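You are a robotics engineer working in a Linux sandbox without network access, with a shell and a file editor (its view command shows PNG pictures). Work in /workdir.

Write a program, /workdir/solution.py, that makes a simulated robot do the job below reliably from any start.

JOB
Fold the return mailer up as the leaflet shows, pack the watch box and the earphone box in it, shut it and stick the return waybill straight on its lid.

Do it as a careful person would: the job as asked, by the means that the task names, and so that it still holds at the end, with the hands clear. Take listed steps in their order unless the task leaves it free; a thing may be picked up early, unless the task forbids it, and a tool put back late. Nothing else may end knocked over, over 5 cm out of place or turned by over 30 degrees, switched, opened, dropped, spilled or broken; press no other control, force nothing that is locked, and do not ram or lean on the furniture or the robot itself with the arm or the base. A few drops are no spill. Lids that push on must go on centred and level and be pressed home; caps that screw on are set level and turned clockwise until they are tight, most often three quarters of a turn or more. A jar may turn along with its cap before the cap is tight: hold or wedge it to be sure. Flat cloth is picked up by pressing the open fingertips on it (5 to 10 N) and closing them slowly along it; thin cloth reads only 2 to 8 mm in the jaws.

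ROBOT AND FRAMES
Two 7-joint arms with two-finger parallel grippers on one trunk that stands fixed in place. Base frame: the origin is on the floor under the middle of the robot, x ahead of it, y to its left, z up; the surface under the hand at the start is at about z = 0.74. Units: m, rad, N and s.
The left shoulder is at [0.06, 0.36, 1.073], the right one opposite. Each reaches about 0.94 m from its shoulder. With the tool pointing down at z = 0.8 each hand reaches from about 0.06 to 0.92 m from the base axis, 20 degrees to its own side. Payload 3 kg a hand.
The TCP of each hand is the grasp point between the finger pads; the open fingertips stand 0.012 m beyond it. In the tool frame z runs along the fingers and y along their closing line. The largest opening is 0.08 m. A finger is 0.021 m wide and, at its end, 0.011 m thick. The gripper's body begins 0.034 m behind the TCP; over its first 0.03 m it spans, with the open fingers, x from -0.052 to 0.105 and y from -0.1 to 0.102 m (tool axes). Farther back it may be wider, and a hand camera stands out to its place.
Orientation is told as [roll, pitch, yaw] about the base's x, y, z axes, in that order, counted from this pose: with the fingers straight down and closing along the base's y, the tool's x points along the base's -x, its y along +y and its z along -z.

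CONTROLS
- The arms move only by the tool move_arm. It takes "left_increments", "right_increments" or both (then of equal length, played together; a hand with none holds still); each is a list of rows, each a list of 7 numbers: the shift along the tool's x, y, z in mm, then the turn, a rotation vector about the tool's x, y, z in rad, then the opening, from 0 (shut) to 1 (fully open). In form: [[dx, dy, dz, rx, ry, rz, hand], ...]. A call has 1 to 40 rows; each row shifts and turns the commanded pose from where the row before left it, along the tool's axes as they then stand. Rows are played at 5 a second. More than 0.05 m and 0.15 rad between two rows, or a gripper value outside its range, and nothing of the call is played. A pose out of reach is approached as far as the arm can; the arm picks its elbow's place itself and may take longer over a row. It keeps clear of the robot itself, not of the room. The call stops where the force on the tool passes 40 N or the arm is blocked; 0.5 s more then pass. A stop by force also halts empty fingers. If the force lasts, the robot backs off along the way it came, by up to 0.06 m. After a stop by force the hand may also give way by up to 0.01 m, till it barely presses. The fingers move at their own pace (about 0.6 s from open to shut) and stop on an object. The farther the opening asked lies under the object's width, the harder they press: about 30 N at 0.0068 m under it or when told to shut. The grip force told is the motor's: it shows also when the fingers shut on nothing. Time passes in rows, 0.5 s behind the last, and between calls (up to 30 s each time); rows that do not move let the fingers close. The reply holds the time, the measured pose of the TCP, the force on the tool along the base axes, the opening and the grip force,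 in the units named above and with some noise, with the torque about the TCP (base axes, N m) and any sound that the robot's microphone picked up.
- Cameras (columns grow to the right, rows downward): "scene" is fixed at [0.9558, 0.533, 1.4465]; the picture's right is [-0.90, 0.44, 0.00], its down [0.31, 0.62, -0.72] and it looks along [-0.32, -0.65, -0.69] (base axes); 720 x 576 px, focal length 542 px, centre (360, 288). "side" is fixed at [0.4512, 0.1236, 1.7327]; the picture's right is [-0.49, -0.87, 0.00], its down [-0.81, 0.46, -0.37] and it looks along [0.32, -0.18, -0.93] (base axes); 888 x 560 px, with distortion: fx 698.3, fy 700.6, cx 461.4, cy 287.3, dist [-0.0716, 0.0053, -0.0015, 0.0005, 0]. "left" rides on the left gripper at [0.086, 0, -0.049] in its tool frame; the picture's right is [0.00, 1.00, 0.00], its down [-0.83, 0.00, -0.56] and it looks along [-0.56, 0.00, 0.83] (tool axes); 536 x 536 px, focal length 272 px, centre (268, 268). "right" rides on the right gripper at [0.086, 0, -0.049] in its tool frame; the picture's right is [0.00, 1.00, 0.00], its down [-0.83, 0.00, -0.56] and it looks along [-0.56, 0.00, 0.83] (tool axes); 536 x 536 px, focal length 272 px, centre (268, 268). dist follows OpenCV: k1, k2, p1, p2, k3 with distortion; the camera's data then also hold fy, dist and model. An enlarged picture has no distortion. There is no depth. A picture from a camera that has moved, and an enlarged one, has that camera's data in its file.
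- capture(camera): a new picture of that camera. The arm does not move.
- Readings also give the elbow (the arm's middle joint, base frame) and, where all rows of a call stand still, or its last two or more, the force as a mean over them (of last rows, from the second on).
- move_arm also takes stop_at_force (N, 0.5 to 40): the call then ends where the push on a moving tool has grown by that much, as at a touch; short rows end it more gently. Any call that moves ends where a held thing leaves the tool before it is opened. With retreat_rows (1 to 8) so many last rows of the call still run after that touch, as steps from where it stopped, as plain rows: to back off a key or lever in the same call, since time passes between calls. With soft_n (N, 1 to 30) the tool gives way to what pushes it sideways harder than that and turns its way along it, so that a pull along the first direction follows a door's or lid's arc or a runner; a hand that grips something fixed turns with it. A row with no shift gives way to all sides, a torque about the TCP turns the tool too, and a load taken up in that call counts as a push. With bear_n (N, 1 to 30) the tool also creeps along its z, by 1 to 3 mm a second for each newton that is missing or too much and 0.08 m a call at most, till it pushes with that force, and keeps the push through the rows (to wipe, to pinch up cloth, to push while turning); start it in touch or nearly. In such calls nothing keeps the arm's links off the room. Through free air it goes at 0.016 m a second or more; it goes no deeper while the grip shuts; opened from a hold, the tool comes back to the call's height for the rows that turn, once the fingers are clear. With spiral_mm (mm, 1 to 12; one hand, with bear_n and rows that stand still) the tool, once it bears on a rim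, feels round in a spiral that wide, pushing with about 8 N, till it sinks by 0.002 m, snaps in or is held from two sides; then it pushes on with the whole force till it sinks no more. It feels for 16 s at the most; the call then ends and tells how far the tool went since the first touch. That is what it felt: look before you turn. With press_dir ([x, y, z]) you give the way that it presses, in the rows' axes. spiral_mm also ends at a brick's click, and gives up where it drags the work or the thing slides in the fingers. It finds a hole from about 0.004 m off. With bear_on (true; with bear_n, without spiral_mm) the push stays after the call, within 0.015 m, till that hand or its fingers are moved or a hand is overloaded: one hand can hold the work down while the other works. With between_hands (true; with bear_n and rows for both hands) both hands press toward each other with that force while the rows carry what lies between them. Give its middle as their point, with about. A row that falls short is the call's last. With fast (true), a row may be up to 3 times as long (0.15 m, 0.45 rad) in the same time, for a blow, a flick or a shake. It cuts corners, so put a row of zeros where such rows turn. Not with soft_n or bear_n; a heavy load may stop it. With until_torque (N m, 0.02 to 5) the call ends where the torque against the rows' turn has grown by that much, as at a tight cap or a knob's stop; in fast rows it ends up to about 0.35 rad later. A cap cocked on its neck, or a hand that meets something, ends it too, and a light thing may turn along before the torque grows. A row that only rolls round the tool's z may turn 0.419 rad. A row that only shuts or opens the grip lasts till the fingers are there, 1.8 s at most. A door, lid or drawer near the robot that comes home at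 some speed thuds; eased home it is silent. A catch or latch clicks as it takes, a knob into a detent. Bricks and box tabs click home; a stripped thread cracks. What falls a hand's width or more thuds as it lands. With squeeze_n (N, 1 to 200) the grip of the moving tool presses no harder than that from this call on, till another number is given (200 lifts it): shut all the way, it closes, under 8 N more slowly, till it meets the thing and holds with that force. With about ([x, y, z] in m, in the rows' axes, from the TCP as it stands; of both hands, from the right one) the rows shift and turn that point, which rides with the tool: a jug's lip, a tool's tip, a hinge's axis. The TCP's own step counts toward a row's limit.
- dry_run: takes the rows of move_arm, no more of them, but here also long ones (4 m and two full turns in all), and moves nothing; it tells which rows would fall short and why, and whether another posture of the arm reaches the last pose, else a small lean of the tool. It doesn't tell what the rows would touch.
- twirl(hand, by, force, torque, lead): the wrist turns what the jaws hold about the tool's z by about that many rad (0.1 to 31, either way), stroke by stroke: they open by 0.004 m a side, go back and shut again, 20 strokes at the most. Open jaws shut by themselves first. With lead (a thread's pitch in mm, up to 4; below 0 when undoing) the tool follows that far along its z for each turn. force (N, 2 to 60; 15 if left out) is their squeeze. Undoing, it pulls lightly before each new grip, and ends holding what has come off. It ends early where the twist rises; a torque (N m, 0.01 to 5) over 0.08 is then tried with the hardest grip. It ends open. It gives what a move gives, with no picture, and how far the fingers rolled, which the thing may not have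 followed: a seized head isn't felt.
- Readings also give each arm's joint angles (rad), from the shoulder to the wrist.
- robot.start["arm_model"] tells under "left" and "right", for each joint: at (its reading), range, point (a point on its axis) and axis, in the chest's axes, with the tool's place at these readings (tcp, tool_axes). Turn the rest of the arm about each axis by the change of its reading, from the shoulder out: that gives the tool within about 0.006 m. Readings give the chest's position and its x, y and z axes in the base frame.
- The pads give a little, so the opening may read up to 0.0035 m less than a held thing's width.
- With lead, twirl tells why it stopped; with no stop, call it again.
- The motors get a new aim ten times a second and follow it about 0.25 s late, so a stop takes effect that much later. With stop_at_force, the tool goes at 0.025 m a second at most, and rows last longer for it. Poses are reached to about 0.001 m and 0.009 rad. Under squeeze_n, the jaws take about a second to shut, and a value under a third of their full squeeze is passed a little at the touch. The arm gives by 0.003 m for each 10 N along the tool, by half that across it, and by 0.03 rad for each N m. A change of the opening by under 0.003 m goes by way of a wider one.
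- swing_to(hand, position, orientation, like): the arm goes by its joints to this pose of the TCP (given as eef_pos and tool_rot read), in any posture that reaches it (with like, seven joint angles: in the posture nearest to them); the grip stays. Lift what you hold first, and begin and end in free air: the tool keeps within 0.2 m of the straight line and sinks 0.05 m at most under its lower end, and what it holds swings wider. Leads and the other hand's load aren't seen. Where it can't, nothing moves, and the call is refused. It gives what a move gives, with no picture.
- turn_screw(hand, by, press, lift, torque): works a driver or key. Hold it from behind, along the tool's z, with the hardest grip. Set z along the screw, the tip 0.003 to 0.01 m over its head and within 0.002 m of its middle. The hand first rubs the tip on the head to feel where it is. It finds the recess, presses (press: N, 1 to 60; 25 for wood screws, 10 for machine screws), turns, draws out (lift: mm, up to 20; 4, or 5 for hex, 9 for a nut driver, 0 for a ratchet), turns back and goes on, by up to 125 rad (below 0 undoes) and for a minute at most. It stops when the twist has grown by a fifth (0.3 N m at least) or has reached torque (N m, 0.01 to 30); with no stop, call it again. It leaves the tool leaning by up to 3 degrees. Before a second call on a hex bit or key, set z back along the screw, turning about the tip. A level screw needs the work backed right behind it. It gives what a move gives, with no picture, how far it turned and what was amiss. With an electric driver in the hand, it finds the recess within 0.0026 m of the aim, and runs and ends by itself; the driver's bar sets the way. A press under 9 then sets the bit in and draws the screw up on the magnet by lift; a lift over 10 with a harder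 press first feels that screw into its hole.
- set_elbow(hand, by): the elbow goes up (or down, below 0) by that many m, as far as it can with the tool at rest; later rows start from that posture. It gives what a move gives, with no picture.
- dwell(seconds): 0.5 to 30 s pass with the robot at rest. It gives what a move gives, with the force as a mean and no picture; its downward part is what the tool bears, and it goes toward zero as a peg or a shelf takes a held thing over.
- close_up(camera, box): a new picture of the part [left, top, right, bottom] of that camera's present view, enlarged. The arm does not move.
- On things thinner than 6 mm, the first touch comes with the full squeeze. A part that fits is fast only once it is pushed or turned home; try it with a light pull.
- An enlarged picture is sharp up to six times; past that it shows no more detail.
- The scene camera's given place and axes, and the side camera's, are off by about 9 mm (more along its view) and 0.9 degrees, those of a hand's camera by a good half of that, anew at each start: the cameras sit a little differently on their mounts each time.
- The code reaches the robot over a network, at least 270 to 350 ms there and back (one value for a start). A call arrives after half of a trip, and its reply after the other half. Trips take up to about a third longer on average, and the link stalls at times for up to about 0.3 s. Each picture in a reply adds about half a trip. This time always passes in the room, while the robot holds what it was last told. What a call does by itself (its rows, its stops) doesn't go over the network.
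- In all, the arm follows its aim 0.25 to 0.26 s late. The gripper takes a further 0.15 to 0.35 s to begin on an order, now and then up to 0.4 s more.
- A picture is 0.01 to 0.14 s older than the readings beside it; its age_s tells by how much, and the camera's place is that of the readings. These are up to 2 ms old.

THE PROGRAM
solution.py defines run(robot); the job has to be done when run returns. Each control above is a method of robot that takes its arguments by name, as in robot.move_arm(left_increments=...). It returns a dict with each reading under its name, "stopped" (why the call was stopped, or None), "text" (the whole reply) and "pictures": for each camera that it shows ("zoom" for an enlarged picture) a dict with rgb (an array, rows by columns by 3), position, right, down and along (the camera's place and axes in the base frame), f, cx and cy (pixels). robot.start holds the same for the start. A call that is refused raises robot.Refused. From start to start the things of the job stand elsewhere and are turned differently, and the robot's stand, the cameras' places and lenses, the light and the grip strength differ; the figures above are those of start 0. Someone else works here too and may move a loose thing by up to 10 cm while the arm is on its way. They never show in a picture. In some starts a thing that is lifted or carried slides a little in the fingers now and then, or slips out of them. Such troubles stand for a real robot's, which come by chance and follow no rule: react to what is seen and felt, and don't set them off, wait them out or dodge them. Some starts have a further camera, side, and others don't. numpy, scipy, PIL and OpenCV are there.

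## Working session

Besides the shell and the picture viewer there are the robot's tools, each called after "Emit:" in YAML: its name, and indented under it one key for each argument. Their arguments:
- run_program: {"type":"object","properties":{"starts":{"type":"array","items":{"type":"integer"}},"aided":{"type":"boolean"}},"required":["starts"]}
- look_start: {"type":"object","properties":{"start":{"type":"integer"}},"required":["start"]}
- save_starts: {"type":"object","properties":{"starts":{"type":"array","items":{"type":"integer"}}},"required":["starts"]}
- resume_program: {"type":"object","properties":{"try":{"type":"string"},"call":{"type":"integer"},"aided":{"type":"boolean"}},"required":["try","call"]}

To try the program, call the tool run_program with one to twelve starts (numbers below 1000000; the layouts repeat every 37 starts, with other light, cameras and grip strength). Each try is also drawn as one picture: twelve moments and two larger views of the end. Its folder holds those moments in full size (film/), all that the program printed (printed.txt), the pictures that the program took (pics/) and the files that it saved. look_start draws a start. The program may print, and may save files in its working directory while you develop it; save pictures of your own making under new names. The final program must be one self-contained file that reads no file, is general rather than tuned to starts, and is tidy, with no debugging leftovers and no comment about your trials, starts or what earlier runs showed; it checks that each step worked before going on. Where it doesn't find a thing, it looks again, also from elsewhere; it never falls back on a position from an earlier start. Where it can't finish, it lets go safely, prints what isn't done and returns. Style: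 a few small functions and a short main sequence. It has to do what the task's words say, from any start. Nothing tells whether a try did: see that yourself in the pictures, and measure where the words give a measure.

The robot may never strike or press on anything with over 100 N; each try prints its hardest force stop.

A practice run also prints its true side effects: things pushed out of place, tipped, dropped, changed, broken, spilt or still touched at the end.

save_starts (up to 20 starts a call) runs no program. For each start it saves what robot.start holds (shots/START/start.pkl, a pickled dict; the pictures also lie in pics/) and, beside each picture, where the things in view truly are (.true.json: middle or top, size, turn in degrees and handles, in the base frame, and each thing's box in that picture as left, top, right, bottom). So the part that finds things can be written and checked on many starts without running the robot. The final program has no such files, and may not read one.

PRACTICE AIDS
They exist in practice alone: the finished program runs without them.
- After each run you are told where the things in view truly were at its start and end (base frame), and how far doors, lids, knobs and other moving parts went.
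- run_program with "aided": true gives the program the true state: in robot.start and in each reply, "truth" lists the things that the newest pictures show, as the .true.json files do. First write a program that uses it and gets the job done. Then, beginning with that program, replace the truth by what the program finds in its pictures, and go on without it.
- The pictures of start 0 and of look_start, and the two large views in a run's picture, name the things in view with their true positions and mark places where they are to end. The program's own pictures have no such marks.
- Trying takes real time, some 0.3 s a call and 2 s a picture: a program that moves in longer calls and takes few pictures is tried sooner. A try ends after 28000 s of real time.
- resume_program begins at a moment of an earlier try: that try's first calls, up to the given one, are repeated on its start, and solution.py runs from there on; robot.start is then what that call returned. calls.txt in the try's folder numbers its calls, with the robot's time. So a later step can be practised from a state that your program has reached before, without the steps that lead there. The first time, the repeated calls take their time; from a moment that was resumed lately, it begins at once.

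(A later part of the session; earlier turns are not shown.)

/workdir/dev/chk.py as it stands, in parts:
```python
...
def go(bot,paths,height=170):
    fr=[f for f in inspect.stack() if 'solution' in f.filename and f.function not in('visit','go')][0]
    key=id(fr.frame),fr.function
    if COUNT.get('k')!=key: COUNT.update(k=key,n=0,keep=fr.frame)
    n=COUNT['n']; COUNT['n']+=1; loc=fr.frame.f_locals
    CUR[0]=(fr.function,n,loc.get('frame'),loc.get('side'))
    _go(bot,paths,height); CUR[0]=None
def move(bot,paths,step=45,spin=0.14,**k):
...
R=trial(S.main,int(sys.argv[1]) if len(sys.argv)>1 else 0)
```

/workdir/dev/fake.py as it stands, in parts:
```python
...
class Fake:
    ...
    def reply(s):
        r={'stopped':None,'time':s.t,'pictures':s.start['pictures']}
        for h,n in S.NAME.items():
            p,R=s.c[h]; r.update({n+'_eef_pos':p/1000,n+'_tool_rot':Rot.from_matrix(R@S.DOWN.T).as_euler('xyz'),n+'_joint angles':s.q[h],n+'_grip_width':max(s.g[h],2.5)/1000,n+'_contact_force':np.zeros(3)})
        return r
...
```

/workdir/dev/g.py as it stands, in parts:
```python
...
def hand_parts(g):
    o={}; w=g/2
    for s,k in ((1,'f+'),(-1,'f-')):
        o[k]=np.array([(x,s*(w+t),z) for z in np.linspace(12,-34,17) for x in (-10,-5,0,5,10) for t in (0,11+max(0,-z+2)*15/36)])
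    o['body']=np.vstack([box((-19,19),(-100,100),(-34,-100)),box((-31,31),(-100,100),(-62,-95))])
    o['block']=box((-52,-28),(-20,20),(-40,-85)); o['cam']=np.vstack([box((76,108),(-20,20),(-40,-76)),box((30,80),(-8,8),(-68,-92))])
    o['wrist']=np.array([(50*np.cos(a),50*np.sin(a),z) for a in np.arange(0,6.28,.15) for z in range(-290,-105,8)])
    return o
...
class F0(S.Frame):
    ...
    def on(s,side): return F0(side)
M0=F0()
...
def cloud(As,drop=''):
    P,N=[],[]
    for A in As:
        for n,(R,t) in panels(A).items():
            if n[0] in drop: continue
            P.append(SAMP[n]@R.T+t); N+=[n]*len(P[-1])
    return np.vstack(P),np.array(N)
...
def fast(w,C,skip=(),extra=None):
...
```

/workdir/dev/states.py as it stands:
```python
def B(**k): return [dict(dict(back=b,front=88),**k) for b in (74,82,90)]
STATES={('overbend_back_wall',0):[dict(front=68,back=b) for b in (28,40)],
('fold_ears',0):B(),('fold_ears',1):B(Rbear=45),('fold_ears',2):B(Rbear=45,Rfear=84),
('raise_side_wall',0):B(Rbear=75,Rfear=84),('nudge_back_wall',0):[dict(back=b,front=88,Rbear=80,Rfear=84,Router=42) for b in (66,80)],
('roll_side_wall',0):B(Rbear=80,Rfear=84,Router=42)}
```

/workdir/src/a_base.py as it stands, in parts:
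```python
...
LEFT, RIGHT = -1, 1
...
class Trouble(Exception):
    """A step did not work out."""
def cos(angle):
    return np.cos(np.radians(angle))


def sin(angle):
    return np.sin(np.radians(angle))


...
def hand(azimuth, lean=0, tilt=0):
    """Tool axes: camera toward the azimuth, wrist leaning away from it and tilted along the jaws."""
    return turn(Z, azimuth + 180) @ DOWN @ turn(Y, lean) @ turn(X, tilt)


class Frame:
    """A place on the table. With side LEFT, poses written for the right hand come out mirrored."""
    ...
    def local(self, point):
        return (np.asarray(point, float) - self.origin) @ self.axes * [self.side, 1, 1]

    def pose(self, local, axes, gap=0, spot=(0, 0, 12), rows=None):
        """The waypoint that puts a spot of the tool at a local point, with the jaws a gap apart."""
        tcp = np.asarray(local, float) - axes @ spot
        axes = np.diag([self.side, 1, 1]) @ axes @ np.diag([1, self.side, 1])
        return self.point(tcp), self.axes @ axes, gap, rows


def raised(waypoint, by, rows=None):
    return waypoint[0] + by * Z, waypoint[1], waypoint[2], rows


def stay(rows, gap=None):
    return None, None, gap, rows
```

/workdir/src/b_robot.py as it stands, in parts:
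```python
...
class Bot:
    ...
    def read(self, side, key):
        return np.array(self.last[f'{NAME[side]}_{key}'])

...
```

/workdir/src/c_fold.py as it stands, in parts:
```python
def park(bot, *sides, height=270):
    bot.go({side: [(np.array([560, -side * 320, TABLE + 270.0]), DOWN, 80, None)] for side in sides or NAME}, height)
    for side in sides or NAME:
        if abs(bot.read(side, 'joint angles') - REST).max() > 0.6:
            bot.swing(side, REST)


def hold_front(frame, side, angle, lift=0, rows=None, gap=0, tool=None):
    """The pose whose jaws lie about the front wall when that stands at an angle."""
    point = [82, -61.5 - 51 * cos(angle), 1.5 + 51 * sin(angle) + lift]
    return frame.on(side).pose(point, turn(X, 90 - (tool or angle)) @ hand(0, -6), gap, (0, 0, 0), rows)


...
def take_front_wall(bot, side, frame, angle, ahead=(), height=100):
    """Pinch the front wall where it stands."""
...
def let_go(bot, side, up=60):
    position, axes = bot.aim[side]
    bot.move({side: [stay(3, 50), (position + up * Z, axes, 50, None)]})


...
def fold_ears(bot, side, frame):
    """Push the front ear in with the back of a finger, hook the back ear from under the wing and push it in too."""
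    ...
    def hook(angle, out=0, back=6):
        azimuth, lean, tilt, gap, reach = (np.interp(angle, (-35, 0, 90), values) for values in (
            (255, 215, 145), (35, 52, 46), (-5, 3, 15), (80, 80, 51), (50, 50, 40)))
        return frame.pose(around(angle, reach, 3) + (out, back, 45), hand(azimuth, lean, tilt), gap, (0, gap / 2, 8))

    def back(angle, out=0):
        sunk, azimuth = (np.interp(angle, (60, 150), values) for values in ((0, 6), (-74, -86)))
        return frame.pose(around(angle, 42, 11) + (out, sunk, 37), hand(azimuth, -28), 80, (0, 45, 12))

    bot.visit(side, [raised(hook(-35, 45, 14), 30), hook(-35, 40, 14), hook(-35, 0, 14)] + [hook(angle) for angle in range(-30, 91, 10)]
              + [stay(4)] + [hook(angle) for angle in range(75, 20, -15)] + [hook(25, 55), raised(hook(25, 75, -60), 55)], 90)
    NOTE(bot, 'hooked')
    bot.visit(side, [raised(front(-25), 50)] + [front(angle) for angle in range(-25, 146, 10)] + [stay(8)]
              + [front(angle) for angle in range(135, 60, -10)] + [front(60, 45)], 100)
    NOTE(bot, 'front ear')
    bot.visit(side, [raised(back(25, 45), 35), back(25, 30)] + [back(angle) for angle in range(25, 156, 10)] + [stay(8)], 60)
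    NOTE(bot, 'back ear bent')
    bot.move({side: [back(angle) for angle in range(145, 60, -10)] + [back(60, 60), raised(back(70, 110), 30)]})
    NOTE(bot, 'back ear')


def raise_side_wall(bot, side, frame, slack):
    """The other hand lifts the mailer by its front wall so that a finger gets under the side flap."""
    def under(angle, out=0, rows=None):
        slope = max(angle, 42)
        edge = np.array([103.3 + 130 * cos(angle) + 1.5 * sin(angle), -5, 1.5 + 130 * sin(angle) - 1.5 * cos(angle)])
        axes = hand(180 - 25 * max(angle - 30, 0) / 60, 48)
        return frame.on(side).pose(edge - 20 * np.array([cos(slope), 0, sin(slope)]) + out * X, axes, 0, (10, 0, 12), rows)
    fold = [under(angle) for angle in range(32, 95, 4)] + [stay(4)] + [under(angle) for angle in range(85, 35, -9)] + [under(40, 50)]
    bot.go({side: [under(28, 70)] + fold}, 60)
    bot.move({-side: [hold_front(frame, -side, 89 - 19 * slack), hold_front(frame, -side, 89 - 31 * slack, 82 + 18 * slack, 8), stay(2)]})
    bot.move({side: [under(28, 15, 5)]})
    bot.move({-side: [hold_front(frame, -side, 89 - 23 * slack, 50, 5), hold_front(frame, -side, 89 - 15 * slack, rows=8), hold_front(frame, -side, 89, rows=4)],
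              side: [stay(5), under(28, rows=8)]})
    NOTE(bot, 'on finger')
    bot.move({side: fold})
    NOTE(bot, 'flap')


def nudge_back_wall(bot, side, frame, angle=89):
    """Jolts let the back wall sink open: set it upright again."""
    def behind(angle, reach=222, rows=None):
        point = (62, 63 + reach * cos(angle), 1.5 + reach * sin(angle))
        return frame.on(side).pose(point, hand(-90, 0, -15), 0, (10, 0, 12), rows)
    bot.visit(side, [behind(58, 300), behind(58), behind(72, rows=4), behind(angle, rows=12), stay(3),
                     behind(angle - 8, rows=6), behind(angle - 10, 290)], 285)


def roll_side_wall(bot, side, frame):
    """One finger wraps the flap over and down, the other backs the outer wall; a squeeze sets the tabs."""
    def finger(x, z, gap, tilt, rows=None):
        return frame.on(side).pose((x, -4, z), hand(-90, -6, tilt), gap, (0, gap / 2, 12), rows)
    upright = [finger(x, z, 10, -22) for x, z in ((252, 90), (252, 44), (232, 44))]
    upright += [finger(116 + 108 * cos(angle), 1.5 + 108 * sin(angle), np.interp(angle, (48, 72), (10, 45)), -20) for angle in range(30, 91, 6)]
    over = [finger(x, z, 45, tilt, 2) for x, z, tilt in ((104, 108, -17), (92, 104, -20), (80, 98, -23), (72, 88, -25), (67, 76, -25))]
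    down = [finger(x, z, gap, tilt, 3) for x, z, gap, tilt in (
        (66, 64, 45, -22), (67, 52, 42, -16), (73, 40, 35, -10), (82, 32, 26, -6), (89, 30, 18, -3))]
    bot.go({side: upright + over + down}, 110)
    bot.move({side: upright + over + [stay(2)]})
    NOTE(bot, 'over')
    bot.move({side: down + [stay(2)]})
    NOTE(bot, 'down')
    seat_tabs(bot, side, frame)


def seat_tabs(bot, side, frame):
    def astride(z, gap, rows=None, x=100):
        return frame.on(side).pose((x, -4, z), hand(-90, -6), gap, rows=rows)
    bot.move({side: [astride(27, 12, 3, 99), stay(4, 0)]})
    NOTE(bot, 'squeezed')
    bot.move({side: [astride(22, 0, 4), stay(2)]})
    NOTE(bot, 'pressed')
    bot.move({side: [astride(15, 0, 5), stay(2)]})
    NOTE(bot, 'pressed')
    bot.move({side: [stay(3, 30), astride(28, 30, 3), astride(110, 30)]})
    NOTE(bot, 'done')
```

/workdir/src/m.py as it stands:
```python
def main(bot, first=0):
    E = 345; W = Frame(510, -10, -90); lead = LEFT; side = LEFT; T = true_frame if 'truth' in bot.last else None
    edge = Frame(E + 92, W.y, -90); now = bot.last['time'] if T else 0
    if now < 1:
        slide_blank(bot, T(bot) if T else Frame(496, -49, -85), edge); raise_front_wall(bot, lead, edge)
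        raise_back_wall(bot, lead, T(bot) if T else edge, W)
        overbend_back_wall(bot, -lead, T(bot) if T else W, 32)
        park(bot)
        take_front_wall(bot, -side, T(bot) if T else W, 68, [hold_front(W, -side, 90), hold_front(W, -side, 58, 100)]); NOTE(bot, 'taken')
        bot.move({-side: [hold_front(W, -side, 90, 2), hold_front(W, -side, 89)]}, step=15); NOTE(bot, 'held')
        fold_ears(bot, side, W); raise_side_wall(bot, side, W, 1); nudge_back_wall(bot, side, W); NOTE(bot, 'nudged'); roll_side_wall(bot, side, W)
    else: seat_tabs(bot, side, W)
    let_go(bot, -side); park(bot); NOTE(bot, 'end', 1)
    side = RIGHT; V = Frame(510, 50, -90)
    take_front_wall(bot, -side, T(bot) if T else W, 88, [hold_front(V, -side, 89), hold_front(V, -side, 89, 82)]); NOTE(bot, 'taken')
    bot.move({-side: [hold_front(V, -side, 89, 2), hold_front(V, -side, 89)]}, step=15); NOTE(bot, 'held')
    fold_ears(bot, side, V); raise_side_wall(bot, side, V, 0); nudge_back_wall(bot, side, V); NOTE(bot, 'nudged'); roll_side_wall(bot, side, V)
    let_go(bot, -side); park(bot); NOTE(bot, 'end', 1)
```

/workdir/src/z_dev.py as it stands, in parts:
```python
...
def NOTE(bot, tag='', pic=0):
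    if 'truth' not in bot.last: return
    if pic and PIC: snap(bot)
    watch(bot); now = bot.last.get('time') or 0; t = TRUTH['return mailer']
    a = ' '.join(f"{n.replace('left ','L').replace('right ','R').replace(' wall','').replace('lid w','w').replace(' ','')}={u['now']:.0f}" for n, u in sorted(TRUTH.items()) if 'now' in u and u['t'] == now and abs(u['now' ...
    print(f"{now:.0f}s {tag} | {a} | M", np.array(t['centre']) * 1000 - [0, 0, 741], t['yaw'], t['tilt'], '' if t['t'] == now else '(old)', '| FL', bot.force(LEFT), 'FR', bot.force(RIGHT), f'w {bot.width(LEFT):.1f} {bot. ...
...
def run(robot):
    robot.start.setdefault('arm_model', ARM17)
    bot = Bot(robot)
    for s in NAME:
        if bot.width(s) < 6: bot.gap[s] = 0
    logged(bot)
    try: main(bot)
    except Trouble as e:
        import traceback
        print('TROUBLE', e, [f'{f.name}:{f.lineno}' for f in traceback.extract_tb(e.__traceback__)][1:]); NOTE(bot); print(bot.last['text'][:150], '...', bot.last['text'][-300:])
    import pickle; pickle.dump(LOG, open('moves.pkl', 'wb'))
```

Emit:
resume_program:
  try: "041_start17"
  call: 73
  aided: true

```text
start 17: the program ran to its end; ended at 259 s after 3 calls; force stops 1, the hardest at 42 N; side effects: return box front is still touched; return box left side is still touched; return box left inner is still touched; picture: runs/042_start17/film.png
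truly, at the start (base frame, m): return mailer middle [0.496, -0.049, 0.741], turned -85.0 degrees; watch box middle [0.57, 0.255, 0.749], turned -16.0 degrees; return mailer inside top [0.5, -0.049, 0.743], turned -85.0 degrees; earphone box middle [0.752, 0.164, 0.749], turned -120.0 degrees; return waybill middle [0.515, -0.358, 0.815], turned -88.0 degrees; return mailer left back ear middle [0.576, 0.086, 0.741], turned to 0.0 degrees (shut 90.0, open 0.0); return mailer left lid wing middle [0.67, 0.083, 0.741], turned to 0.0 degrees (shut 90.0, open 0.0); return mailer left inner wall middle [0.477, 0.154, 0.741], turned to 0.0 degrees (shut 90.0, open 0.0); return mailer left wall top middle [0.48, 0.12, 0.741], turned to 0.0 degrees (shut 90.0, open 0.0); return mailer left outer wall middle [0.484, 0.086, 0.741], turned to 0.0 degrees (shut 90.0, open 0.0); label feeder middle [0.547, -0.357, 0.777], turned -88.0 degrees; return mailer right inner wall middle [0.514, -0.252, 0.741], turned to 0.0 degrees (shut 90.0, open 0.0); return mailer right wall top middle [0.511, -0.218, 0.741], turned to 0.0 degrees (shut 90.0, open 0.0); return mailer lid middle [0.68, -0.032, 0.741], turned to -0.0 degrees (shut 90.0, open 0.0); return mailer right outer wall middle [0.508, -0.183, 0.741], turned to 0.0 degrees (shut 90.0, open 0.0); return mailer back wall middle [0.589, -0.04, 0.741], turned to -0.0 degrees (shut 90.0, open 0.0)
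truly, at the end (base frame, m): return mailer middle [0.51, -0.01, 0.742], turned -90.0 degrees; watch box middle [0.57, 0.255, 0.749], turned -16.0 degrees; return mailer inside top [0.514, -0.01, 0.743], turned -90.0 degrees; earphone box middle [0.758, 0.171, 0.749], turned -119.0 degrees; return waybill middle [0.515, -0.358, 0.815], turned -88.0 degrees; return mailer left inner wall middle [0.511, 0.083, 0.776], turned to 105.0 degrees (shut 90.0, open 0.0); return mailer left outer wall middle [0.511, 0.093, 0.773], turned to 90.5 degrees (shut 90.0, open 0.0); return mailer left wall top middle [0.511, 0.089, 0.806], turned to 69.6 degrees (shut 90.0, open 0.0); return mailer left front ear middle [0.476, 0.089, 0.772], turned to 90.9 degrees (shut 90.0, open 0.0); return mailer left back ear middle [0.548, 0.089, 0.774], turned to 90.3 degrees (shut 90.0, open 0.0); return mailer right front ear middle [0.448, -0.137, 0.772], turned to 0.0 degrees (shut 90.0, open 0.0); return mailer front wall middle [0.448, -0.01, 0.773], turned to 88.6 degrees (shut 90.0, open 0.0); return mailer right outer wall middle [0.51, -0.145, 0.742], turned to 0.3 degrees (shut 90.0, open 0.0); return mailer left lid wing middle [0.584, 0.105, 0.865], turned to -0.8 degrees (shut 90.0, open 0.0); return mailer right wall top middle [0.51, -0.18, 0.742], turned to 0.1 degrees (shut 90.0, open 0.0); return mailer back wall middle [0.575, -0.011, 0.773], turned to 84.6 degrees (shut 90.0, open 0.0)
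truly, parts that move: return mailer left back ear turns from 90 (shut) to 0 (open) degrees: 0 at the start, -7 to 148.1 on the way, 90.3 at the end; return mailer left lid wing turns from 90 (shut) to 0 (open) degrees: 0 at the start, -0.9 to 0.3 on the way, -0.8 at the end; return mailer left inner wall turns from 90 (shut) to 0 (open) degrees: 0 at the start, 0 to 105 on the way, 105 at the end; return mailer left wall top turns from 90 (shut) to 0 (open) degrees: 0 at the start, -0.2 to 93.8 on the way, 69.6 at the end; return mailer left outer wall turns from 90 (shut) to 0 (open) degrees: 0 at the start, -1.1 to 90.5 on the way, 90.5 at the end; return mailer right inner wall turns from 90 (shut) to 0 (open) degrees: 0 at the start, 0 to 0 on the way, 0 at the end; return mailer right wall top turns from 90 (shut) to 0 (open) degrees: 0 at the start, 0 to 0.1 on the way, 0.1 at the end; return mailer lid turns from 90 (shut) to 0 (open) degrees: -0 at the start, -0.6 to 0.7 on the way, 0.6 at the end
255s squeezed | back=85 front=88 Lbackear=89 Lfrontear=90 Linner=71 Louter=89 Lwalltop=92 | M [510.  -9.   1.] -90.0 0  | FL [-4.4 -4.2 12.6] FR [ 1.7  4.4 -4.2] w 18.2 2.6 
257s pressed | back=85 front=88 Lbackear=89 Lfrontear=90 Linner=74 Louter=89 Lwalltop=90 | M [510.  -9.   0.] -90.0 0  | FL [-5.2 -4.3 23.4] FR [ 1.7  4.2 -4.6] w 17.7 2.6 
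TROUBLE stopped in row 6 (left hand): the force on the tool passed its limit at 42 N (the readings are from after the stop); the commanded pose is now the measured one ['main:545', 'seat_tabs:486', 'wrapped:520', 'move:225']
259s  | back=85 front=89 Lbackear=90 Lfrontear=90 Linner=97 Louter=90 Lwalltop=74 | M [511. -10.   1.] -90.0 0  | FL [-0.4  1.8  4.3] FR [ 0.3 -2.1 -2. ] w 13.6 2.6 
time: 258.7
left_eef_pos: [0.5056, 0.0876, 0.7853]
left_tool_rot: [-0.04, -0.111, 0.007]
left_contact_force: [-0.4, 1.8, 4.3]
left_torque: [-0.26, 0.0 ... n: [-0.0001, -0.0, 1.073]
chest axes: [[1.0, 0.0, 0.0001], [0.0, 1.0, -0.0001], [-0.0001, 0.0001, 1.0]]
stops so far: 1, the hardest at 42 N
stopped in row 6 (left hand): the force on the tool passed its limit at 42 N (the readings are from after the stop); the commanded pose is now the measured one
```

```bash
cd /workdir; python3 - <<'E'
s=open('src/c_fold.py').read()
a=s.index("    bot.move({side: [astride(27, 12, 3, 99)")
s=s[:a]+'''    bot.move({side: [astride(38, 8, 6, 99), stay(4, 0)]})
    NOTE(bot, 'squeezed')
    bot.move({side: [astride(28, 0, 4), stay(2)]})
    NOTE(bot, 'pressed')
    bot.move({side: [astride(22, 0, 4), stay(2)]})
    NOTE(bot, 'pressed')
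    bot.move({side: [stay(3, 30), astride(28, 30, 3), astride(110, 30)]})
    NOTE(bot, 'done')
    raise Trouble('end')
'''
open('src/c_fold.py','w').write(s)
E
./mk
```

```text
(no output)
```

Emit:
resume_program:
  try: "041_start17"
  call: 73
  aided: true

```text
start 17: the program ran to its end; ended at 263 s after 4 calls; force stops 0; side effects: return box front is still touched; picture: runs/043_start17/film.png
truly, at the start (base frame, m): return mailer middle [0.496, -0.049, 0.741], turned -85.0 degrees; watch box middle [0.57, 0.255, 0.749], turned -16.0 degrees; return mailer inside top [0.5, -0.049, 0.743], turned -85.0 degrees; earphone box middle [0.752, 0.164, 0.749], turned -120.0 degrees; return waybill middle [0.515, -0.358, 0.815], turned -88.0 degrees; return mailer left back ear middle [0.576, 0.086, 0.741], turned to 0.0 degrees (shut 90.0, open 0.0); return mailer left lid wing middle [0.67, 0.083, 0.741], turned to 0.0 degrees (shut 90.0, open 0.0); return mailer left inner wall middle [0.477, 0.154, 0.741], turned to 0.0 degrees (shut 90.0, open 0.0); return mailer left wall top middle [0.48, 0.12, 0.741], turned to 0.0 degrees (shut 90.0, open 0.0); return mailer left outer wall middle [0.484, 0.086, 0.741], turned to 0.0 degrees (shut 90.0, open 0.0); label feeder middle [0.547, -0.357, 0.777], turned -88.0 degrees; return mailer right inner wall middle [0.514, -0.252, 0.741], turned to 0.0 degrees (shut 90.0, open 0.0); return mailer right wall top middle [0.511, -0.218, 0.741], turned to 0.0 degrees (shut 90.0, open 0.0); return mailer lid middle [0.68, -0.032, 0.741], turned to -0.0 degrees (shut 90.0, open 0.0); return mailer right outer wall middle [0.508, -0.183, 0.741], turned to 0.0 degrees (shut 90.0, open 0.0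); return mailer back wall middle [0.589, -0.04, 0.741], turned to -0.0 degrees (shut 90.0, open 0.0)
truly, at the end (base frame, m): return mailer middle [0.509, -0.009, 0.742], turned -90.0 degrees; watch box middle [0.57, 0.255, 0.749], turned -16.0 degrees; return mailer inside top [0.513, -0.009, 0.743], turned -90.0 degrees; earphone box middle [0.758, 0.171, 0.749], turned -119.0 degrees; return waybill middle [0.515, -0.358, 0.815], turned -88.0 degrees; return mailer right front ear middle [0.447, -0.137, 0.773], turned to 0.0 degrees (shut 90.0, open 0.0); return mailer left inner wall middle [0.509, 0.102, 0.806], turned to 65.2 degrees (shut 90.0, open 0.0); return mailer left wall top middle [0.509, 0.133, 0.795], turned to 49.2 degrees (shut 90.0, open 0.0); return mailer left lid wing middle [0.585, 0.106, 0.865], turned to -0.8 degrees (shut 90.0, open 0.0); return mailer front wall middle [0.447, -0.01, 0.774], turned to 88.2 degrees (shut 90.0, open 0.0); return mailer left front ear middle [0.474, 0.092, 0.773], turned to 85.5 degrees (shut 90.0, open 0.0); return mailer left back ear middle [0.547, 0.093, 0.775], turned to 84.6 degrees (shut 90.0, open 0.0); return mailer left outer wall middle [0.509, 0.114, 0.767], turned to 51.1 degrees (shut 90.0, open 0.0); return mailer right outer wall middle [0.509, -0.144, 0.742], turned to 0.3 degrees (shut 90.0, open 0.0); return mailer right wall top middle [0.509, -0.179, 0.742], turned to 0.1 degrees (shut 90.0, open 0.0); return mailer lid middle [0.585, -0.009, 0.864], turned to 0.4 degrees (shut 90.0, open 0.0)
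truly, parts that move: return mailer left back ear turns from 90 (shut) to 0 (open) degrees: 0 at the start, 0 to 90 on the way, 84.6 at the end; return mailer left lid wing turns from 90 (shut) to 0 (open) degrees: 0 at the start, -0.8 to 0 on the way, -0.8 at the end; return mailer left inner wall turns from 90 (shut) to 0 (open) degrees: 0 at the start, 0 to 111.2 on the way, 65.2 at the end; return mailer left wall top turns from 90 (shut) to 0 (open) degrees: 0 at the start, 0 to 93.8 on the way, 49.2 at the end; return mailer left outer wall turns from 90 (shut) to 0 (open) degrees: 0 at the start, 0 to 90.4 on the way, 51.1 at the end; return mailer right inner wall turns from 90 (shut) to 0 (open) degrees: 0 at the start, 0 to 0 on the way, 0 at the end; return mailer right wall top turns from 90 (shut) to 0 (open) degrees: 0 at the start, 0 to 0.1 on the way, 0.1 at the end; return mailer lid turns from 90 (shut) to 0 (open) degrees: -0 at the start, -0 to 0.4 on the way, 0.4 at the end
256s squeezed | back=85 front=89 Lbackear=90 Lfrontear=90 Linner=111 Louter=90 Lwalltop=69 | M [509.  -9.   1.] -90.0 0  | FL [-0.1 -0.3 -1.1] FR [0.2 0.6 0.6] w 8.6 2.6 
258s pressed | back=85 front=89 Lbackear=90 Lfrontear=90 Linner=111 Louter=90 Lwalltop=69 | M [509. -10.   1.] -90.0 0  | FL [-5.2  2.1 20.4] FR [ 0.9 -0.1 -0.7] w 8.6 2.6 
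260s pressed | back=85 front=89 Lbackear=90 Lfrontear=90 Linner=111 Louter=90 Lwalltop=69 | M [509. -10.   1.] -90.0 0  | FL [-8.7  5.2 35. ] FR [ 1.8 -0.4 -1.2] w 8.6 2.6 
263s done | front=88 Lbackear=85 Lfrontear=86 Linner=65 Louter=51 Lwalltop=49 | M [509.  -9.   1.] -90.0 0  | FL [-0.2  0.5  1. ] FR [-0.1 -0.5  1.2] w 29.4 2.6 
TROUBLE end ['main:546', 'seat_tabs:490']
263s  | front=88 Lbackear=85 Lfrontear=86 Linner=65 Louter=51 Lwalltop=49 | M [509.  -9.   1.] -90.0 0  | FL [-0.2  0.5  1. ] FR [-0.1 -0.5  1.2] w 29.4 2.6 
time: 263.3
left_eef_pos: [0.5049, 0.0922, 0.8592]
left_tool_rot: [0.007, -0.105, -0.002]
left_contact_force: [-0.2, 0.5, 1.0]
left_torque: [-0.02, -0 ... r_force: 40.0
right_joint angles: [-0.326, 0.541, 0.763, 2.449, -0.897, 0.358, -0.365]
right_elbow: [0.2812, -0.3732, 1.3119]
left joints allow a turn about the tool's z of: [4.887, -2.094]
chest position: [-0.0001, -0.0, 1.0729]
chest axes: [[1.0, 0.0001, 0.0], [-0.0001, 1.0, 0.0], [0.0, 0.0, 1.0]]
```

```bash
cd /workdir; python3 - <<'E'
s=open('src/c_fold.py').read()
a=s.index("    bot.move({side: [astride(38, 8, 6, 99)")
s=s[:a]+'''    bot.move({side: [astride(38, 7, 6, 99), stay(4)]})
    NOTE(bot, 'squeezed')
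    for z in (22, 17, 13, 10):
        bot.move({side: [astride(z, 7, 4), stay(2)]})
        NOTE(bot, f'pressed {z} {bot.pose(side)[0][2] - 752:.1f}')
        if 'click' in bot.last['text']: break
    bot.move({side: [astride(24, 7, 3), stay(3, 30), astride(28, 30, 3), astride(110, 30)]})
    NOTE(bot, 'done')
    raise Trouble('end')
'''
open('src/c_fold.py','w').write(s)
s=open('src/z_dev.py').read().replace("; print(bot.last['text'][:150], '...', bot.last['text'][-300:])","")
open('src/z_dev.py','w').write(s)
E
./mk
```

```text
(no output)
```

Emit:
resume_program:
  try: "041_start17"
  call: 73
  aided: true

```text
start 17: the program ran to its end; ended at 261 s after 3 calls; force stops 0; side effects: return box front is still touched; picture: runs/044_start17/film.png
truly, at the start (base frame, m): return mailer middle [0.496, -0.049, 0.741], turned -85.0 degrees; watch box middle [0.57, 0.255, 0.749], turned -16.0 degrees; return mailer inside top [0.5, -0.049, 0.743], turned -85.0 degrees; earphone box middle [0.752, 0.164, 0.749], turned -120.0 degrees; return waybill middle [0.515, -0.358, 0.815], turned -88.0 degrees; return mailer left back ear middle [0.576, 0.086, 0.741], turned to 0.0 degrees (shut 90.0, open 0.0); return mailer left lid wing middle [0.67, 0.083, 0.741], turned to 0.0 degrees (shut 90.0, open 0.0); return mailer left inner wall middle [0.477, 0.154, 0.741], turned to 0.0 degrees (shut 90.0, open 0.0); return mailer left wall top middle [0.48, 0.12, 0.741], turned to 0.0 degrees (shut 90.0, open 0.0); return mailer left outer wall middle [0.484, 0.086, 0.741], turned to 0.0 degrees (shut 90.0, open 0.0); label feeder middle [0.547, -0.357, 0.777], turned -88.0 degrees; return mailer right inner wall middle [0.514, -0.252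, 0.741], turned to 0.0 degrees (shut 90.0, open 0.0); return mailer right wall top middle [0.511, -0.218, 0.741], turned to 0.0 degrees (shut 90.0, open 0.0); return mailer lid middle [0.68, -0.032, 0.741], turned to -0.0 degrees (shut 90.0, open 0.0); return mailer right outer wall middle [0.508, -0.183, 0.741], turned to 0.0 degrees (shut 90.0, open 0.0); return mailer back wall middle [0.589, -0.04, 0.741], turned to -0.0 degrees (shut 90.0, open 0.0)
truly, at the end (base frame, m): return mailer middle [0.509, -0.01, 0.742], turned -90.0 degrees; watch box middle [0.57, 0.255, 0.749], turned -16.0 degrees; return mailer inside top [0.513, -0.01, 0.744], turned -90.0 degrees; earphone box middle [0.758, 0.171, 0.749], turned -119.0 degrees; return waybill middle [0.515, -0.358, 0.815], turned -88.0 degrees; return mailer right front ear middle [0.447, -0.137, 0.773], turned to 0.0 degrees (shut 90.0, open 0.0); return mailer left wall top middle [0.509, 0.091, 0.805], turned to 81.3 degrees (shut 90.0, open 0.0); return mailer left lid wing middle [0.582, 0.106, 0.865], turned to -0.8 degrees (shut 90.0, open 0.0); return mailer front wall middle [0.447, -0.01, 0.773], turned to 88.7 degrees (shut 90.0, open 0.0); return mailer left inner wall middle [0.509, 0.087, 0.775], turned to 98.0 degrees (shut 90.0, open 0.0); return mailer left outer wall middle [0.509, 0.094, 0.773], turned to 89.6 degrees (shut 90.0, open 0.0); return mailer left front ear middle [0.474, 0.09, 0.772], turned to 89.5 degrees (shut 90.0, open 0.0); return mailer left back ear middle [0.546, 0.091, 0.774], turned to 89.5 degrees (shut 90.0, open 0.0); return mailer right outer wall middle [0.509, -0.145, 0.743], turned to 0.1 degrees (shut 90.0, open 0.0); return mailer right wall top middle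 [0.509, -0.18, 0.743], turned to 0.1 degrees (shut 90.0, open 0.0); return mailer lid middle [0.582, -0.009, 0.864], turned to 0.5 degrees (shut 90.0, open 0.0)
truly, parts that move: return mailer left back ear turns from 90 (shut) to 0 (open) degrees: 0 at the start, 0 to 90 on the way, 89.5 at the end; return mailer left lid wing turns from 90 (shut) to 0 (open) degrees: 0 at the start, -0.8 to 0 on the way, -0.8 at the end; return mailer left inner wall turns from 90 (shut) to 0 (open) degrees: 0 at the start, 0 to 110 on the way, 98 at the end; return mailer left wall top turns from 90 (shut) to 0 (open) degrees: 0 at the start, 0 to 93.8 on the way, 81.3 at the end; return mailer left outer wall turns from 90 (shut) to 0 (open) degrees: 0 at the start, 0 to 90.3 on the way, 89.6 at the end; return mailer right inner wall turns from 90 (shut) to 0 (open) degrees: 0 at the start, 0 to 0 on the way, 0 at the end; return mailer right wall top turns from 90 (shut) to 0 (open) degrees: 0 at the start, 0 to 0.1 on the way, 0.1 at the end; return mailer lid turns from 90 (shut) to 0 (open) degrees: -0 at the start, -0 to 0.5 on the way, 0.5 at the end
255s squeezed | back=85 front=89 Lbackear=90 Lfrontear=90 Linner=110 Louter=90 Lwalltop=70 | M [509. -10.   2.] -90.0 0  | FL [-0.1  0.6 -1.4] FR [ 0.1 -0.3  0.9] w 8.9 2.6 
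   >> heard: click, click
257s pressed 22 31.5 | back=85 front=89 Lbackear=90 Lfrontear=90 Linner=99 Louter=90 Lwalltop=82 | M [509. -10.   1.] -90.0 0  | FL [-7.3  2.5 25.5] FR [ 1.3 -0.1 -0.1] w 9.0 2.6 
261s done | front=89 Lbackear=90 Lfrontear=90 Linner=98 Louter=90 Lwalltop=81 | M [509. -10.   1.] -90.0 0  | FL [ 0.6  0.6 -0.7] FR [-0.3  0.1 -0.5] w 30.3 2.6 
TROUBLE end ['main:546', 'seat_tabs:490']
261s  | front=89 Lbackear=90 Lfrontear=90 Linner=98 Louter=90 Lwalltop=81 | M [509. -10.   1.] -90.0 0  | FL [ 0.6  0.6 -0.7] FR [-0.3  0.1 -0.5] w 30.3 2.6
```

```bash
cd /workdir; python3 - <<'E'
s=open('src/c_fold.py').read()
s=s.replace("    raise Trouble('end')\n","").replace("for z in (22, 17, 13, 10):","for z in (22, 19):")
open('src/c_fold.py','w').write(s)
s=open('src/m.py').read().replace("    else: seat_tabs(bot, side, W)\n","")
open('src/m.py','w').write(s)
E
./mk; tail -2 runs/044_start17/calls.txt
```

```text
75 257.4 s move_arm
76 260.9 s move_arm
```

Emit:
resume_program:
  try: "044_start17"
  call: 76
  aided: true

```text
start 17: the program ran to its end; ended at 339 s after 25 calls; force stops 1, the hardest at 40 N; side effects: return bill feed is still touched; return box front is still touched; picture: runs/045_start17/film.png
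truly, at the start (base frame, m): return mailer middle [0.496, -0.049, 0.741], turned -85.0 degrees; watch box middle [0.57, 0.255, 0.749], turned -16.0 degrees; return mailer inside top [0.5, -0.049, 0.743], turned -85.0 degrees; earphone box middle [0.752, 0.164, 0.749], turned -120.0 degrees; return waybill middle [0.515, -0.358, 0.815], turned -88.0 degrees; return mailer left back ear middle [0.576, 0.086, 0.741], turned to 0.0 degrees (shut 90.0, open 0.0); return mailer left lid wing middle [0.67, 0.083, 0.741], turned to 0.0 degrees (shut 90.0, open 0.0); return mailer left inner wall middle [0.477, 0.154, 0.741], turned to 0.0 degrees (shut 90.0, open 0.0); return mailer left wall top middle [0.48, 0.12, 0.741], turned to 0.0 degrees (shut 90.0, open 0.0); return mailer left outer wall middle [0.484, 0.086, 0.741], turned to 0.0 degrees (shut 90.0, open 0.0); label feeder middle [0.547, -0.357, 0.777], turned -88.0 degrees; return mailer right inner wall middle [0.514, -0.252, 0.741], turned to 0.0 degrees (shut 90.0, open 0.0); return mailer right wall top middle [0.511, -0.218, 0.741], turned to 0.0 degrees (shut 90.0, open 0.0); return mailer lid middle [0.68, -0.032, 0.741], turned to -0.0 degrees (shut 90.0, open 0.0); return mailer right outer wall middle [0.508, -0.183, 0.741], turned to 0.0 degrees (shut 90.0, open 0.0); return mailer back wall middle [0.589, -0.04, 0.741], turned to -0.0 degrees (shut 90.0, open 0.0)
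truly, at the end (base frame, m): return mailer middle [0.509, 0.052, 0.823], turned -90.0 degrees; watch box middle [0.57, 0.255, 0.749], turned -16.0 degrees; return mailer inside top [0.513, 0.052, 0.824], turned -90.0 degrees; earphone box middle [0.758, 0.171, 0.749], turned -119.0 degrees; return waybill middle [0.512, -0.391, 0.815], turned -77.0 degrees; return mailer left front ear middle [0.475, 0.152, 0.855], turned to 89.5 degrees (shut 90.0, open 0.0); return mailer left wall top middle [0.511, 0.152, 0.887], turned to 81.3 degrees (shut 90.0, open 0.0); return mailer left inner wall middle [0.51, 0.148, 0.856], turned to 98.0 degrees (shut 90.0, open 0.0); return mailer left outer wall middle [0.51, 0.155, 0.855], turned to 89.6 degrees (shut 90.0, open 0.0); return mailer right inner wall middle [0.51, -0.153, 0.823], turned to 0.0 degrees (shut 90.0, open 0.0); return mailer front wall middle [0.447, 0.051, 0.856], turned to 87.7 degrees (shut 90.0, open 0.0); return mailer left back ear middle [0.546, 0.152, 0.855], turned to 89.5 degrees (shut 90.0, open 0.0); return mailer right wall top middle [0.51, -0.118, 0.823], turned to 0.1 degrees (shut 90.0, open 0.0); return mailer right outer wall middle [0.51, -0.083, 0.823], turned to 0.1 degrees (shut 90.0, open 0.0); return mailer back wall middle [0.574, 0.052, 0.853], turned to 85.1 degrees (shut 90.0, open 0.0); return mailer left lid wing middle [0.585, 0.167, 0.945], turned to -0.8 degrees (shut 90.0, open 0.0)
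truly, parts that move: return mailer left back ear turns from 90 (shut) to 0 (open) degrees: 0 at the start, 0 to 90 on the way, 89.5 at the end; return mailer left lid wing turns from 90 (shut) to 0 (open) degrees: 0 at the start, -0.8 to 0 on the way, -0.8 at the end; return mailer left inner wall turns from 90 (shut) to 0 (open) degrees: 0 at the start, 0 to 110 on the way, 98 at the end; return mailer left wall top turns from 90 (shut) to 0 (open) degrees: 0 at the start, 0 to 93.8 on the way, 81.3 at the end; return mailer left outer wall turns from 90 (shut) to 0 (open) degrees: 0 at the start, 0 to 90.3 on the way, 89.6 at the end; return mailer right inner wall turns from 90 (shut) to 0 (open) degrees: 0 at the start, 0 to 0 on the way, 0 at the end; return mailer right wall top turns from 90 (shut) to 0 (open) degrees: 0 at the start, 0 to 0.1 on the way, 0.1 at the end; return mailer lid turns from 90 (shut) to 0 (open) degrees: -0 at the start, -0 to 0.5 on the way, 0.5 at the end
275s end | Lwalltop=81 Rbackear=-6 | M [509. -10.   0.] -90.0 0  | FL [ 0.6  1.  -0.9] FR [ 0.7 -0.2  0.4] w 79.6 79.9 
286s taken | back=85 front=88 Lbackear=90 Lfrontear=90 Linner=98 Louter=90 Lwalltop=81 | M [509.  -9.   1.] -90.0 0  | FL [0.2 0.1 0. ] FR [ 0.2 -0.   0.1] w 2.6 79.9 
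288s held | back=85 front=88 Lbackear=90 Lfrontear=90 Linner=98 Louter=90 Lwalltop=81 | M [510.  50.   1.] -90.0 1  | FL [ 0.   0.4 -0.5] FR [ 0.   0.4 -0.5] w 2.6 79.9 
302s hooked | back=85 front=88 Lbackear=90 Lfrontear=90 Linner=98 Louter=90 Lwalltop=81 | M [511.  50.   1.] -90.0 0  | FL [-1.8 -0.3  0.3] FR [-0.1 -0.3 -1. ] w 2.6 71.5 
314s front ear | front=88 Lbackear=90 Lfrontear=90 Linner=98 Louter=90 Lwalltop=81 Rbackear=48 Rfrontear=85 | M [511.  50.   1.] -90.0 0  | FL [-0.2  0.7  0. ] FR [-0.5 -0.1  0.6] w 2.6 79.8 
326s back ear bent | front=88 Lbackear=90 Lfrontear=90 Linner=98 Louter=90 Lwalltop=81 Rbackear=156 Rfrontear=85 | M [511.  51.   1.] -90.0 0  | FL [0.3 0.6 0.3] FR [-0.4 -0.3 -0.3] w 2.6 79.7 
329s back ear | back=85 front=88 Lbackear=90 Lfrontear=90 Linner=98 Louter=90 Lwalltop=81 | M [511.  50.   1.] -90.0 0  | FL [ 0.2 -0.3  0.1] FR [ 0.8 -0.1  0.3] w 2.6 79.8 
TROUBLE stopped in row 4 (right hand): the force on the tool passed its limit at 40 N (the readings are from after the stop); the commanded pose is now the measured one ['main:549', 'raise_side_wall:445', 'wrapped:520', 'move:225']
339s  | back=85 front=88 Lbackear=90 Lfrontear=90 Linner=98 Louter=90 Lwalltop=81 | M [510.  50.  82.] -90.0 1  | FL [-0.6 -0.1 -0.3] FR [2.5 7.8 0.9] w 2.6 0.0
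```

```bash
cd /workdir; python3 - <<'E'
s=open('src/c_fold.py').read()
a=s.index("def raise_side_wall"); b=s.index("def nudge_back_wall")
s=s[:a]+'''def raise_side_wall(bot, side, frame, slack):
    """The other hand lifts the mailer by its front wall so that a finger gets under the side flap."""
    def under(angle, out=0, up=0, rows=None):
        slope = max(angle, 42)
        edge = np.array([103.3 + 130 * cos(angle) + 1.5 * sin(angle), -5, 1.5 + 130 * sin(angle) - 1.5 * cos(angle)])
        axes = hand(180 - 25 * max(angle - 30, 0) / 60, 48)
        return frame.on(side).pose(edge - 20 * np.array([cos(slope), 0, sin(slope)]) + (out, 0, up), axes, 0, (10, 0, 12), rows)
    if slack:
        lift, reach = [(70, 0), (58, 100)], [under(28, 60), under(28, 15, rows=5)]
        lower = [(66, 50, under(28, rows=4)), (74, 0, under(28, rows=8)), (89, 0, under(32, rows=4))]
    else:
        lift, reach = [(89, 130)], [under(0, 50, 110), under(0, 0, 112, 5)]
        lower = [(89, 120 * (1 - angle / 48), under(angle, 0, 120 * (1 - angle / 48), 3)) for angle in range(0, 49, 12)]
    fold = [under(angle) for angle in range(36 if slack else 52, 95, 4)] + [stay(4)]
    fold += [under(angle) for angle in range(85, 35, -9)] + [under(40, 35, 20)]
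    bot.go({side: reach + fold}, 100)
    bot.move({-side: [hold_front(frame, -side, *step) for step in lift] + [stay(2)]}, step=14)
    bot.move({side: reach})
    bot.move({-side: [hold_front(frame, -side, angle, up, pose[3]) for angle, up, pose in lower], side: [pose for *_, pose in lower]})
    NOTE(bot, 'on finger')
    bot.move({side: fold})
    NOTE(bot, 'flap')


'''+s[b:]
s=s.replace("((252, 90), (252, 44), (232, 44))","((250, 100), (246, 74), (226, 58))")
s=s.replace("[raised(hook(-35, 45, 14), 30), hook(-35, 40, 14), hook(-35, 0, 14)]","[raised(hook(-35, 45, 14), 50), hook(-35, 20, 14), hook(-35, 0, 14)]")
s=s.replace("[hook(25, 55), raised(hook(25, 75, -60), 55)]","[hook(25, 30), raised(hook(25, 75, -60), 60)]")
s=s.replace("[back(60, 60), raised(back(70, 110), 30)]","[back(60, 35), raised(back(70, 110), 55)]")
open('src/c_fold.py','w').write(s)
s=open('src/m.py').read()
a=s.index("    let_go(bot, -side); park(bot); NOTE(bot, 'end', 1)\n    side = RIGHT")
s=s[:a]+'''    side = RIGHT; V = Frame(510, 50, -90)
    if now < 300:
        let_go(bot, side); park(bot); NOTE(bot, 'end', 1)
        take_front_wall(bot, -side, T(bot) if T else W, 88, [hold_front(V, -side, 89), hold_front(V, -side, 89, 82)]); NOTE(bot, 'taken')
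        bot.move({-side: [hold_front(V, -side, 89, 2), hold_front(V, -side, 89)]}, step=15); NOTE(bot, 'held')
        fold_ears(bot, side, V)
    V = Frame(510, 80, -90); bot.move({-side: [hold_front(V, -side, 89, 2), hold_front(V, -side, 89)]}, step=15)
    raise_side_wall(bot, side, V, 0); roll_side_wall(bot, side, V)
    let_go(bot, -side); park(bot); NOTE(bot, 'end', 1)
'''
open('src/m.py','w').write(s)
E
./mk; cat > dev/env.py <<'E'
exec(open('/workdir/dev/chk.py').read())
import collections
HP={}
out=collections.OrderedDict()
for rows,w in R.log:
    P,A,g=rows[RIGHT]; V=Frame(510,80 if ('raise_side' in w or 'roll' in w) else 50,-90)
    g=round(g*8)*10; HP.setdefault(g,np.vstack(list(hand_parts(g).values()))[::3]); Q=V.local(P+HP[g]@A.T); Q=Q[Q[:,2]<83]
    if len(Q): i=Q[:,0].argmax(); out[w]=max(out.get(w,(0,)),tuple(Q[i].round().tolist()))
for k,v in out.items():
    if v[0]>280: print(k,v)
E
python3 dev/env.py; cat > /tmp/h.py <<'E'
exec(open('/workdir/dev/g.py').read())
def finger(x, z, gap, tilt): return M0.pose((x, -4, z), hand(-90, -6, tilt), gap, (0, gap / 2, 12))
for x,z in ((250, 100), (246, 74), (226, 58),(209,55)): print([fast(finger(x,z,10,-22),cloud([dict(back=85,front=88,Rfear=84,Rbear=80,**A)],'L')) for A in (dict(Router=35),dict(Router=37,Rtop=13),dict(Router=45))])
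E
python3 /tmp/h.py; grep -n "" runs/045_start17/calls.txt | tail -8
```

```text
[(38.2, 'f+0/Rinner'), (42.8, 'f+0/Rinner'), (43.6, 'f+0/Rinner')]
[(24.0, 'f+0/Rinner'), (36.0, 'f+1/Rinner'), (37.3, 'f+1/Rinner')]
[(2.7, 'f+1/Rinner'), (15.6, 'f+2/Rinner'), (16.8, 'f+2/Rinner')]
[(-8.1, 'f+1/Rinner'), (-1.5, 'f+2/Rinner'), (0.1, 'f+2/Rinner')]
94:94 316.7 s move_arm
95:95 318.7 s swing_to
96:96 320.2 s swing_to
97:97 325.7 s move_arm
98:98 329.2 s move_arm
99:99 334.6 s move_arm
100:100 337.8 s move_arm
101:101 339.2 s move_armTraceback (most recent call last):
  File "/workdir/dev/env.py", line 1, in <module>
    exec(open('/workdir/dev/chk.py').read())
    ~~~~^^^^^^^^^^^^^^^^^^^^^^^^^^^^^^^^^^^^
  File "<string>", line 23, in <module>
  File "/workdir/dev/fake.py", line 35, in trial
    try: fn(b); ok='ok'
         ~~^^^
  File "/workdir/solution.py", line 550, in main
    fold_ears(bot, side, W); raise_side_wall(bot, side, W, 1); nudge_back_wall(bot, side, W); NOTE(bot, 'nudged'); roll_side_wall(bot, side, W)
                                                                                                                   ~~~~~~~~~~~~~~^^^^^^^^^^^^^^
  File "/workdir/solution.py", line 482, in roll_side_wall
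    seat_tabs(bot, side, frame)
    ~~~~~~~~~^^^^^^^^^^^^^^^^^^
  File "/workdir/solution.py", line 493, in seat_tabs
    if 'click' in bot.last['text']: break
                  ~~~~~~~~^^^^^^^^
KeyError: 'text'
```

```bash
cd /workdir; sed -i "s/r={'stopped':None,'time':s.t,/r={'stopped':None,'text':'heard: click, click','time':s.t,/" dev/fake.py; python3 dev/env.py
```

```text
ok 371s [0.08, 35.13]
slide_blank:320 (322.0, 71.0, 75.0)
slide_blank:321 (330.0, 79.0, 82.0)
slide_blank:322 (331.0, 68.0, 70.0)
slide_blank:323 (328.0, 61.0, 70.0)
slide_blank:324 (310.0, -3.0, 71.0)
fold_ears:423 (315.0, 125.0, 74.0)
fold_ears:426 (321.0, -57.0, 80.0)
fold_ears:429 (325.0, 50.0, 81.0)
fold_ears:431 (317.0, 27.0, 81.0)
raise_side_wall:450 (284.0, -83.0, 81.0)
raise_side_wall:451 (285.0, -112.0, 82.0)
raise_side_wall:453 (284.0, -43.0, 81.0)
raise_side_wall:455 (308.0, 0.0, 82.0)
roll_side_wall:477 (284.0, -43.0, 81.0)
roll_side_wall:478 (362.0, -14.0, 81.0)
roll_side_wall:480 (284.0, -43.0, 81.0)
roll_side_wall:482>seat_tabs:488 (284.0, -43.0, 81.0)
roll_side_wall:482>seat_tabs:491 (284.0, -43.0, 81.0)
roll_side_wall:482>seat_tabs:494 (284.0, -43.0, 81.0)
raise_side_wall:452 (282.0, -16.0, 82.0)
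```

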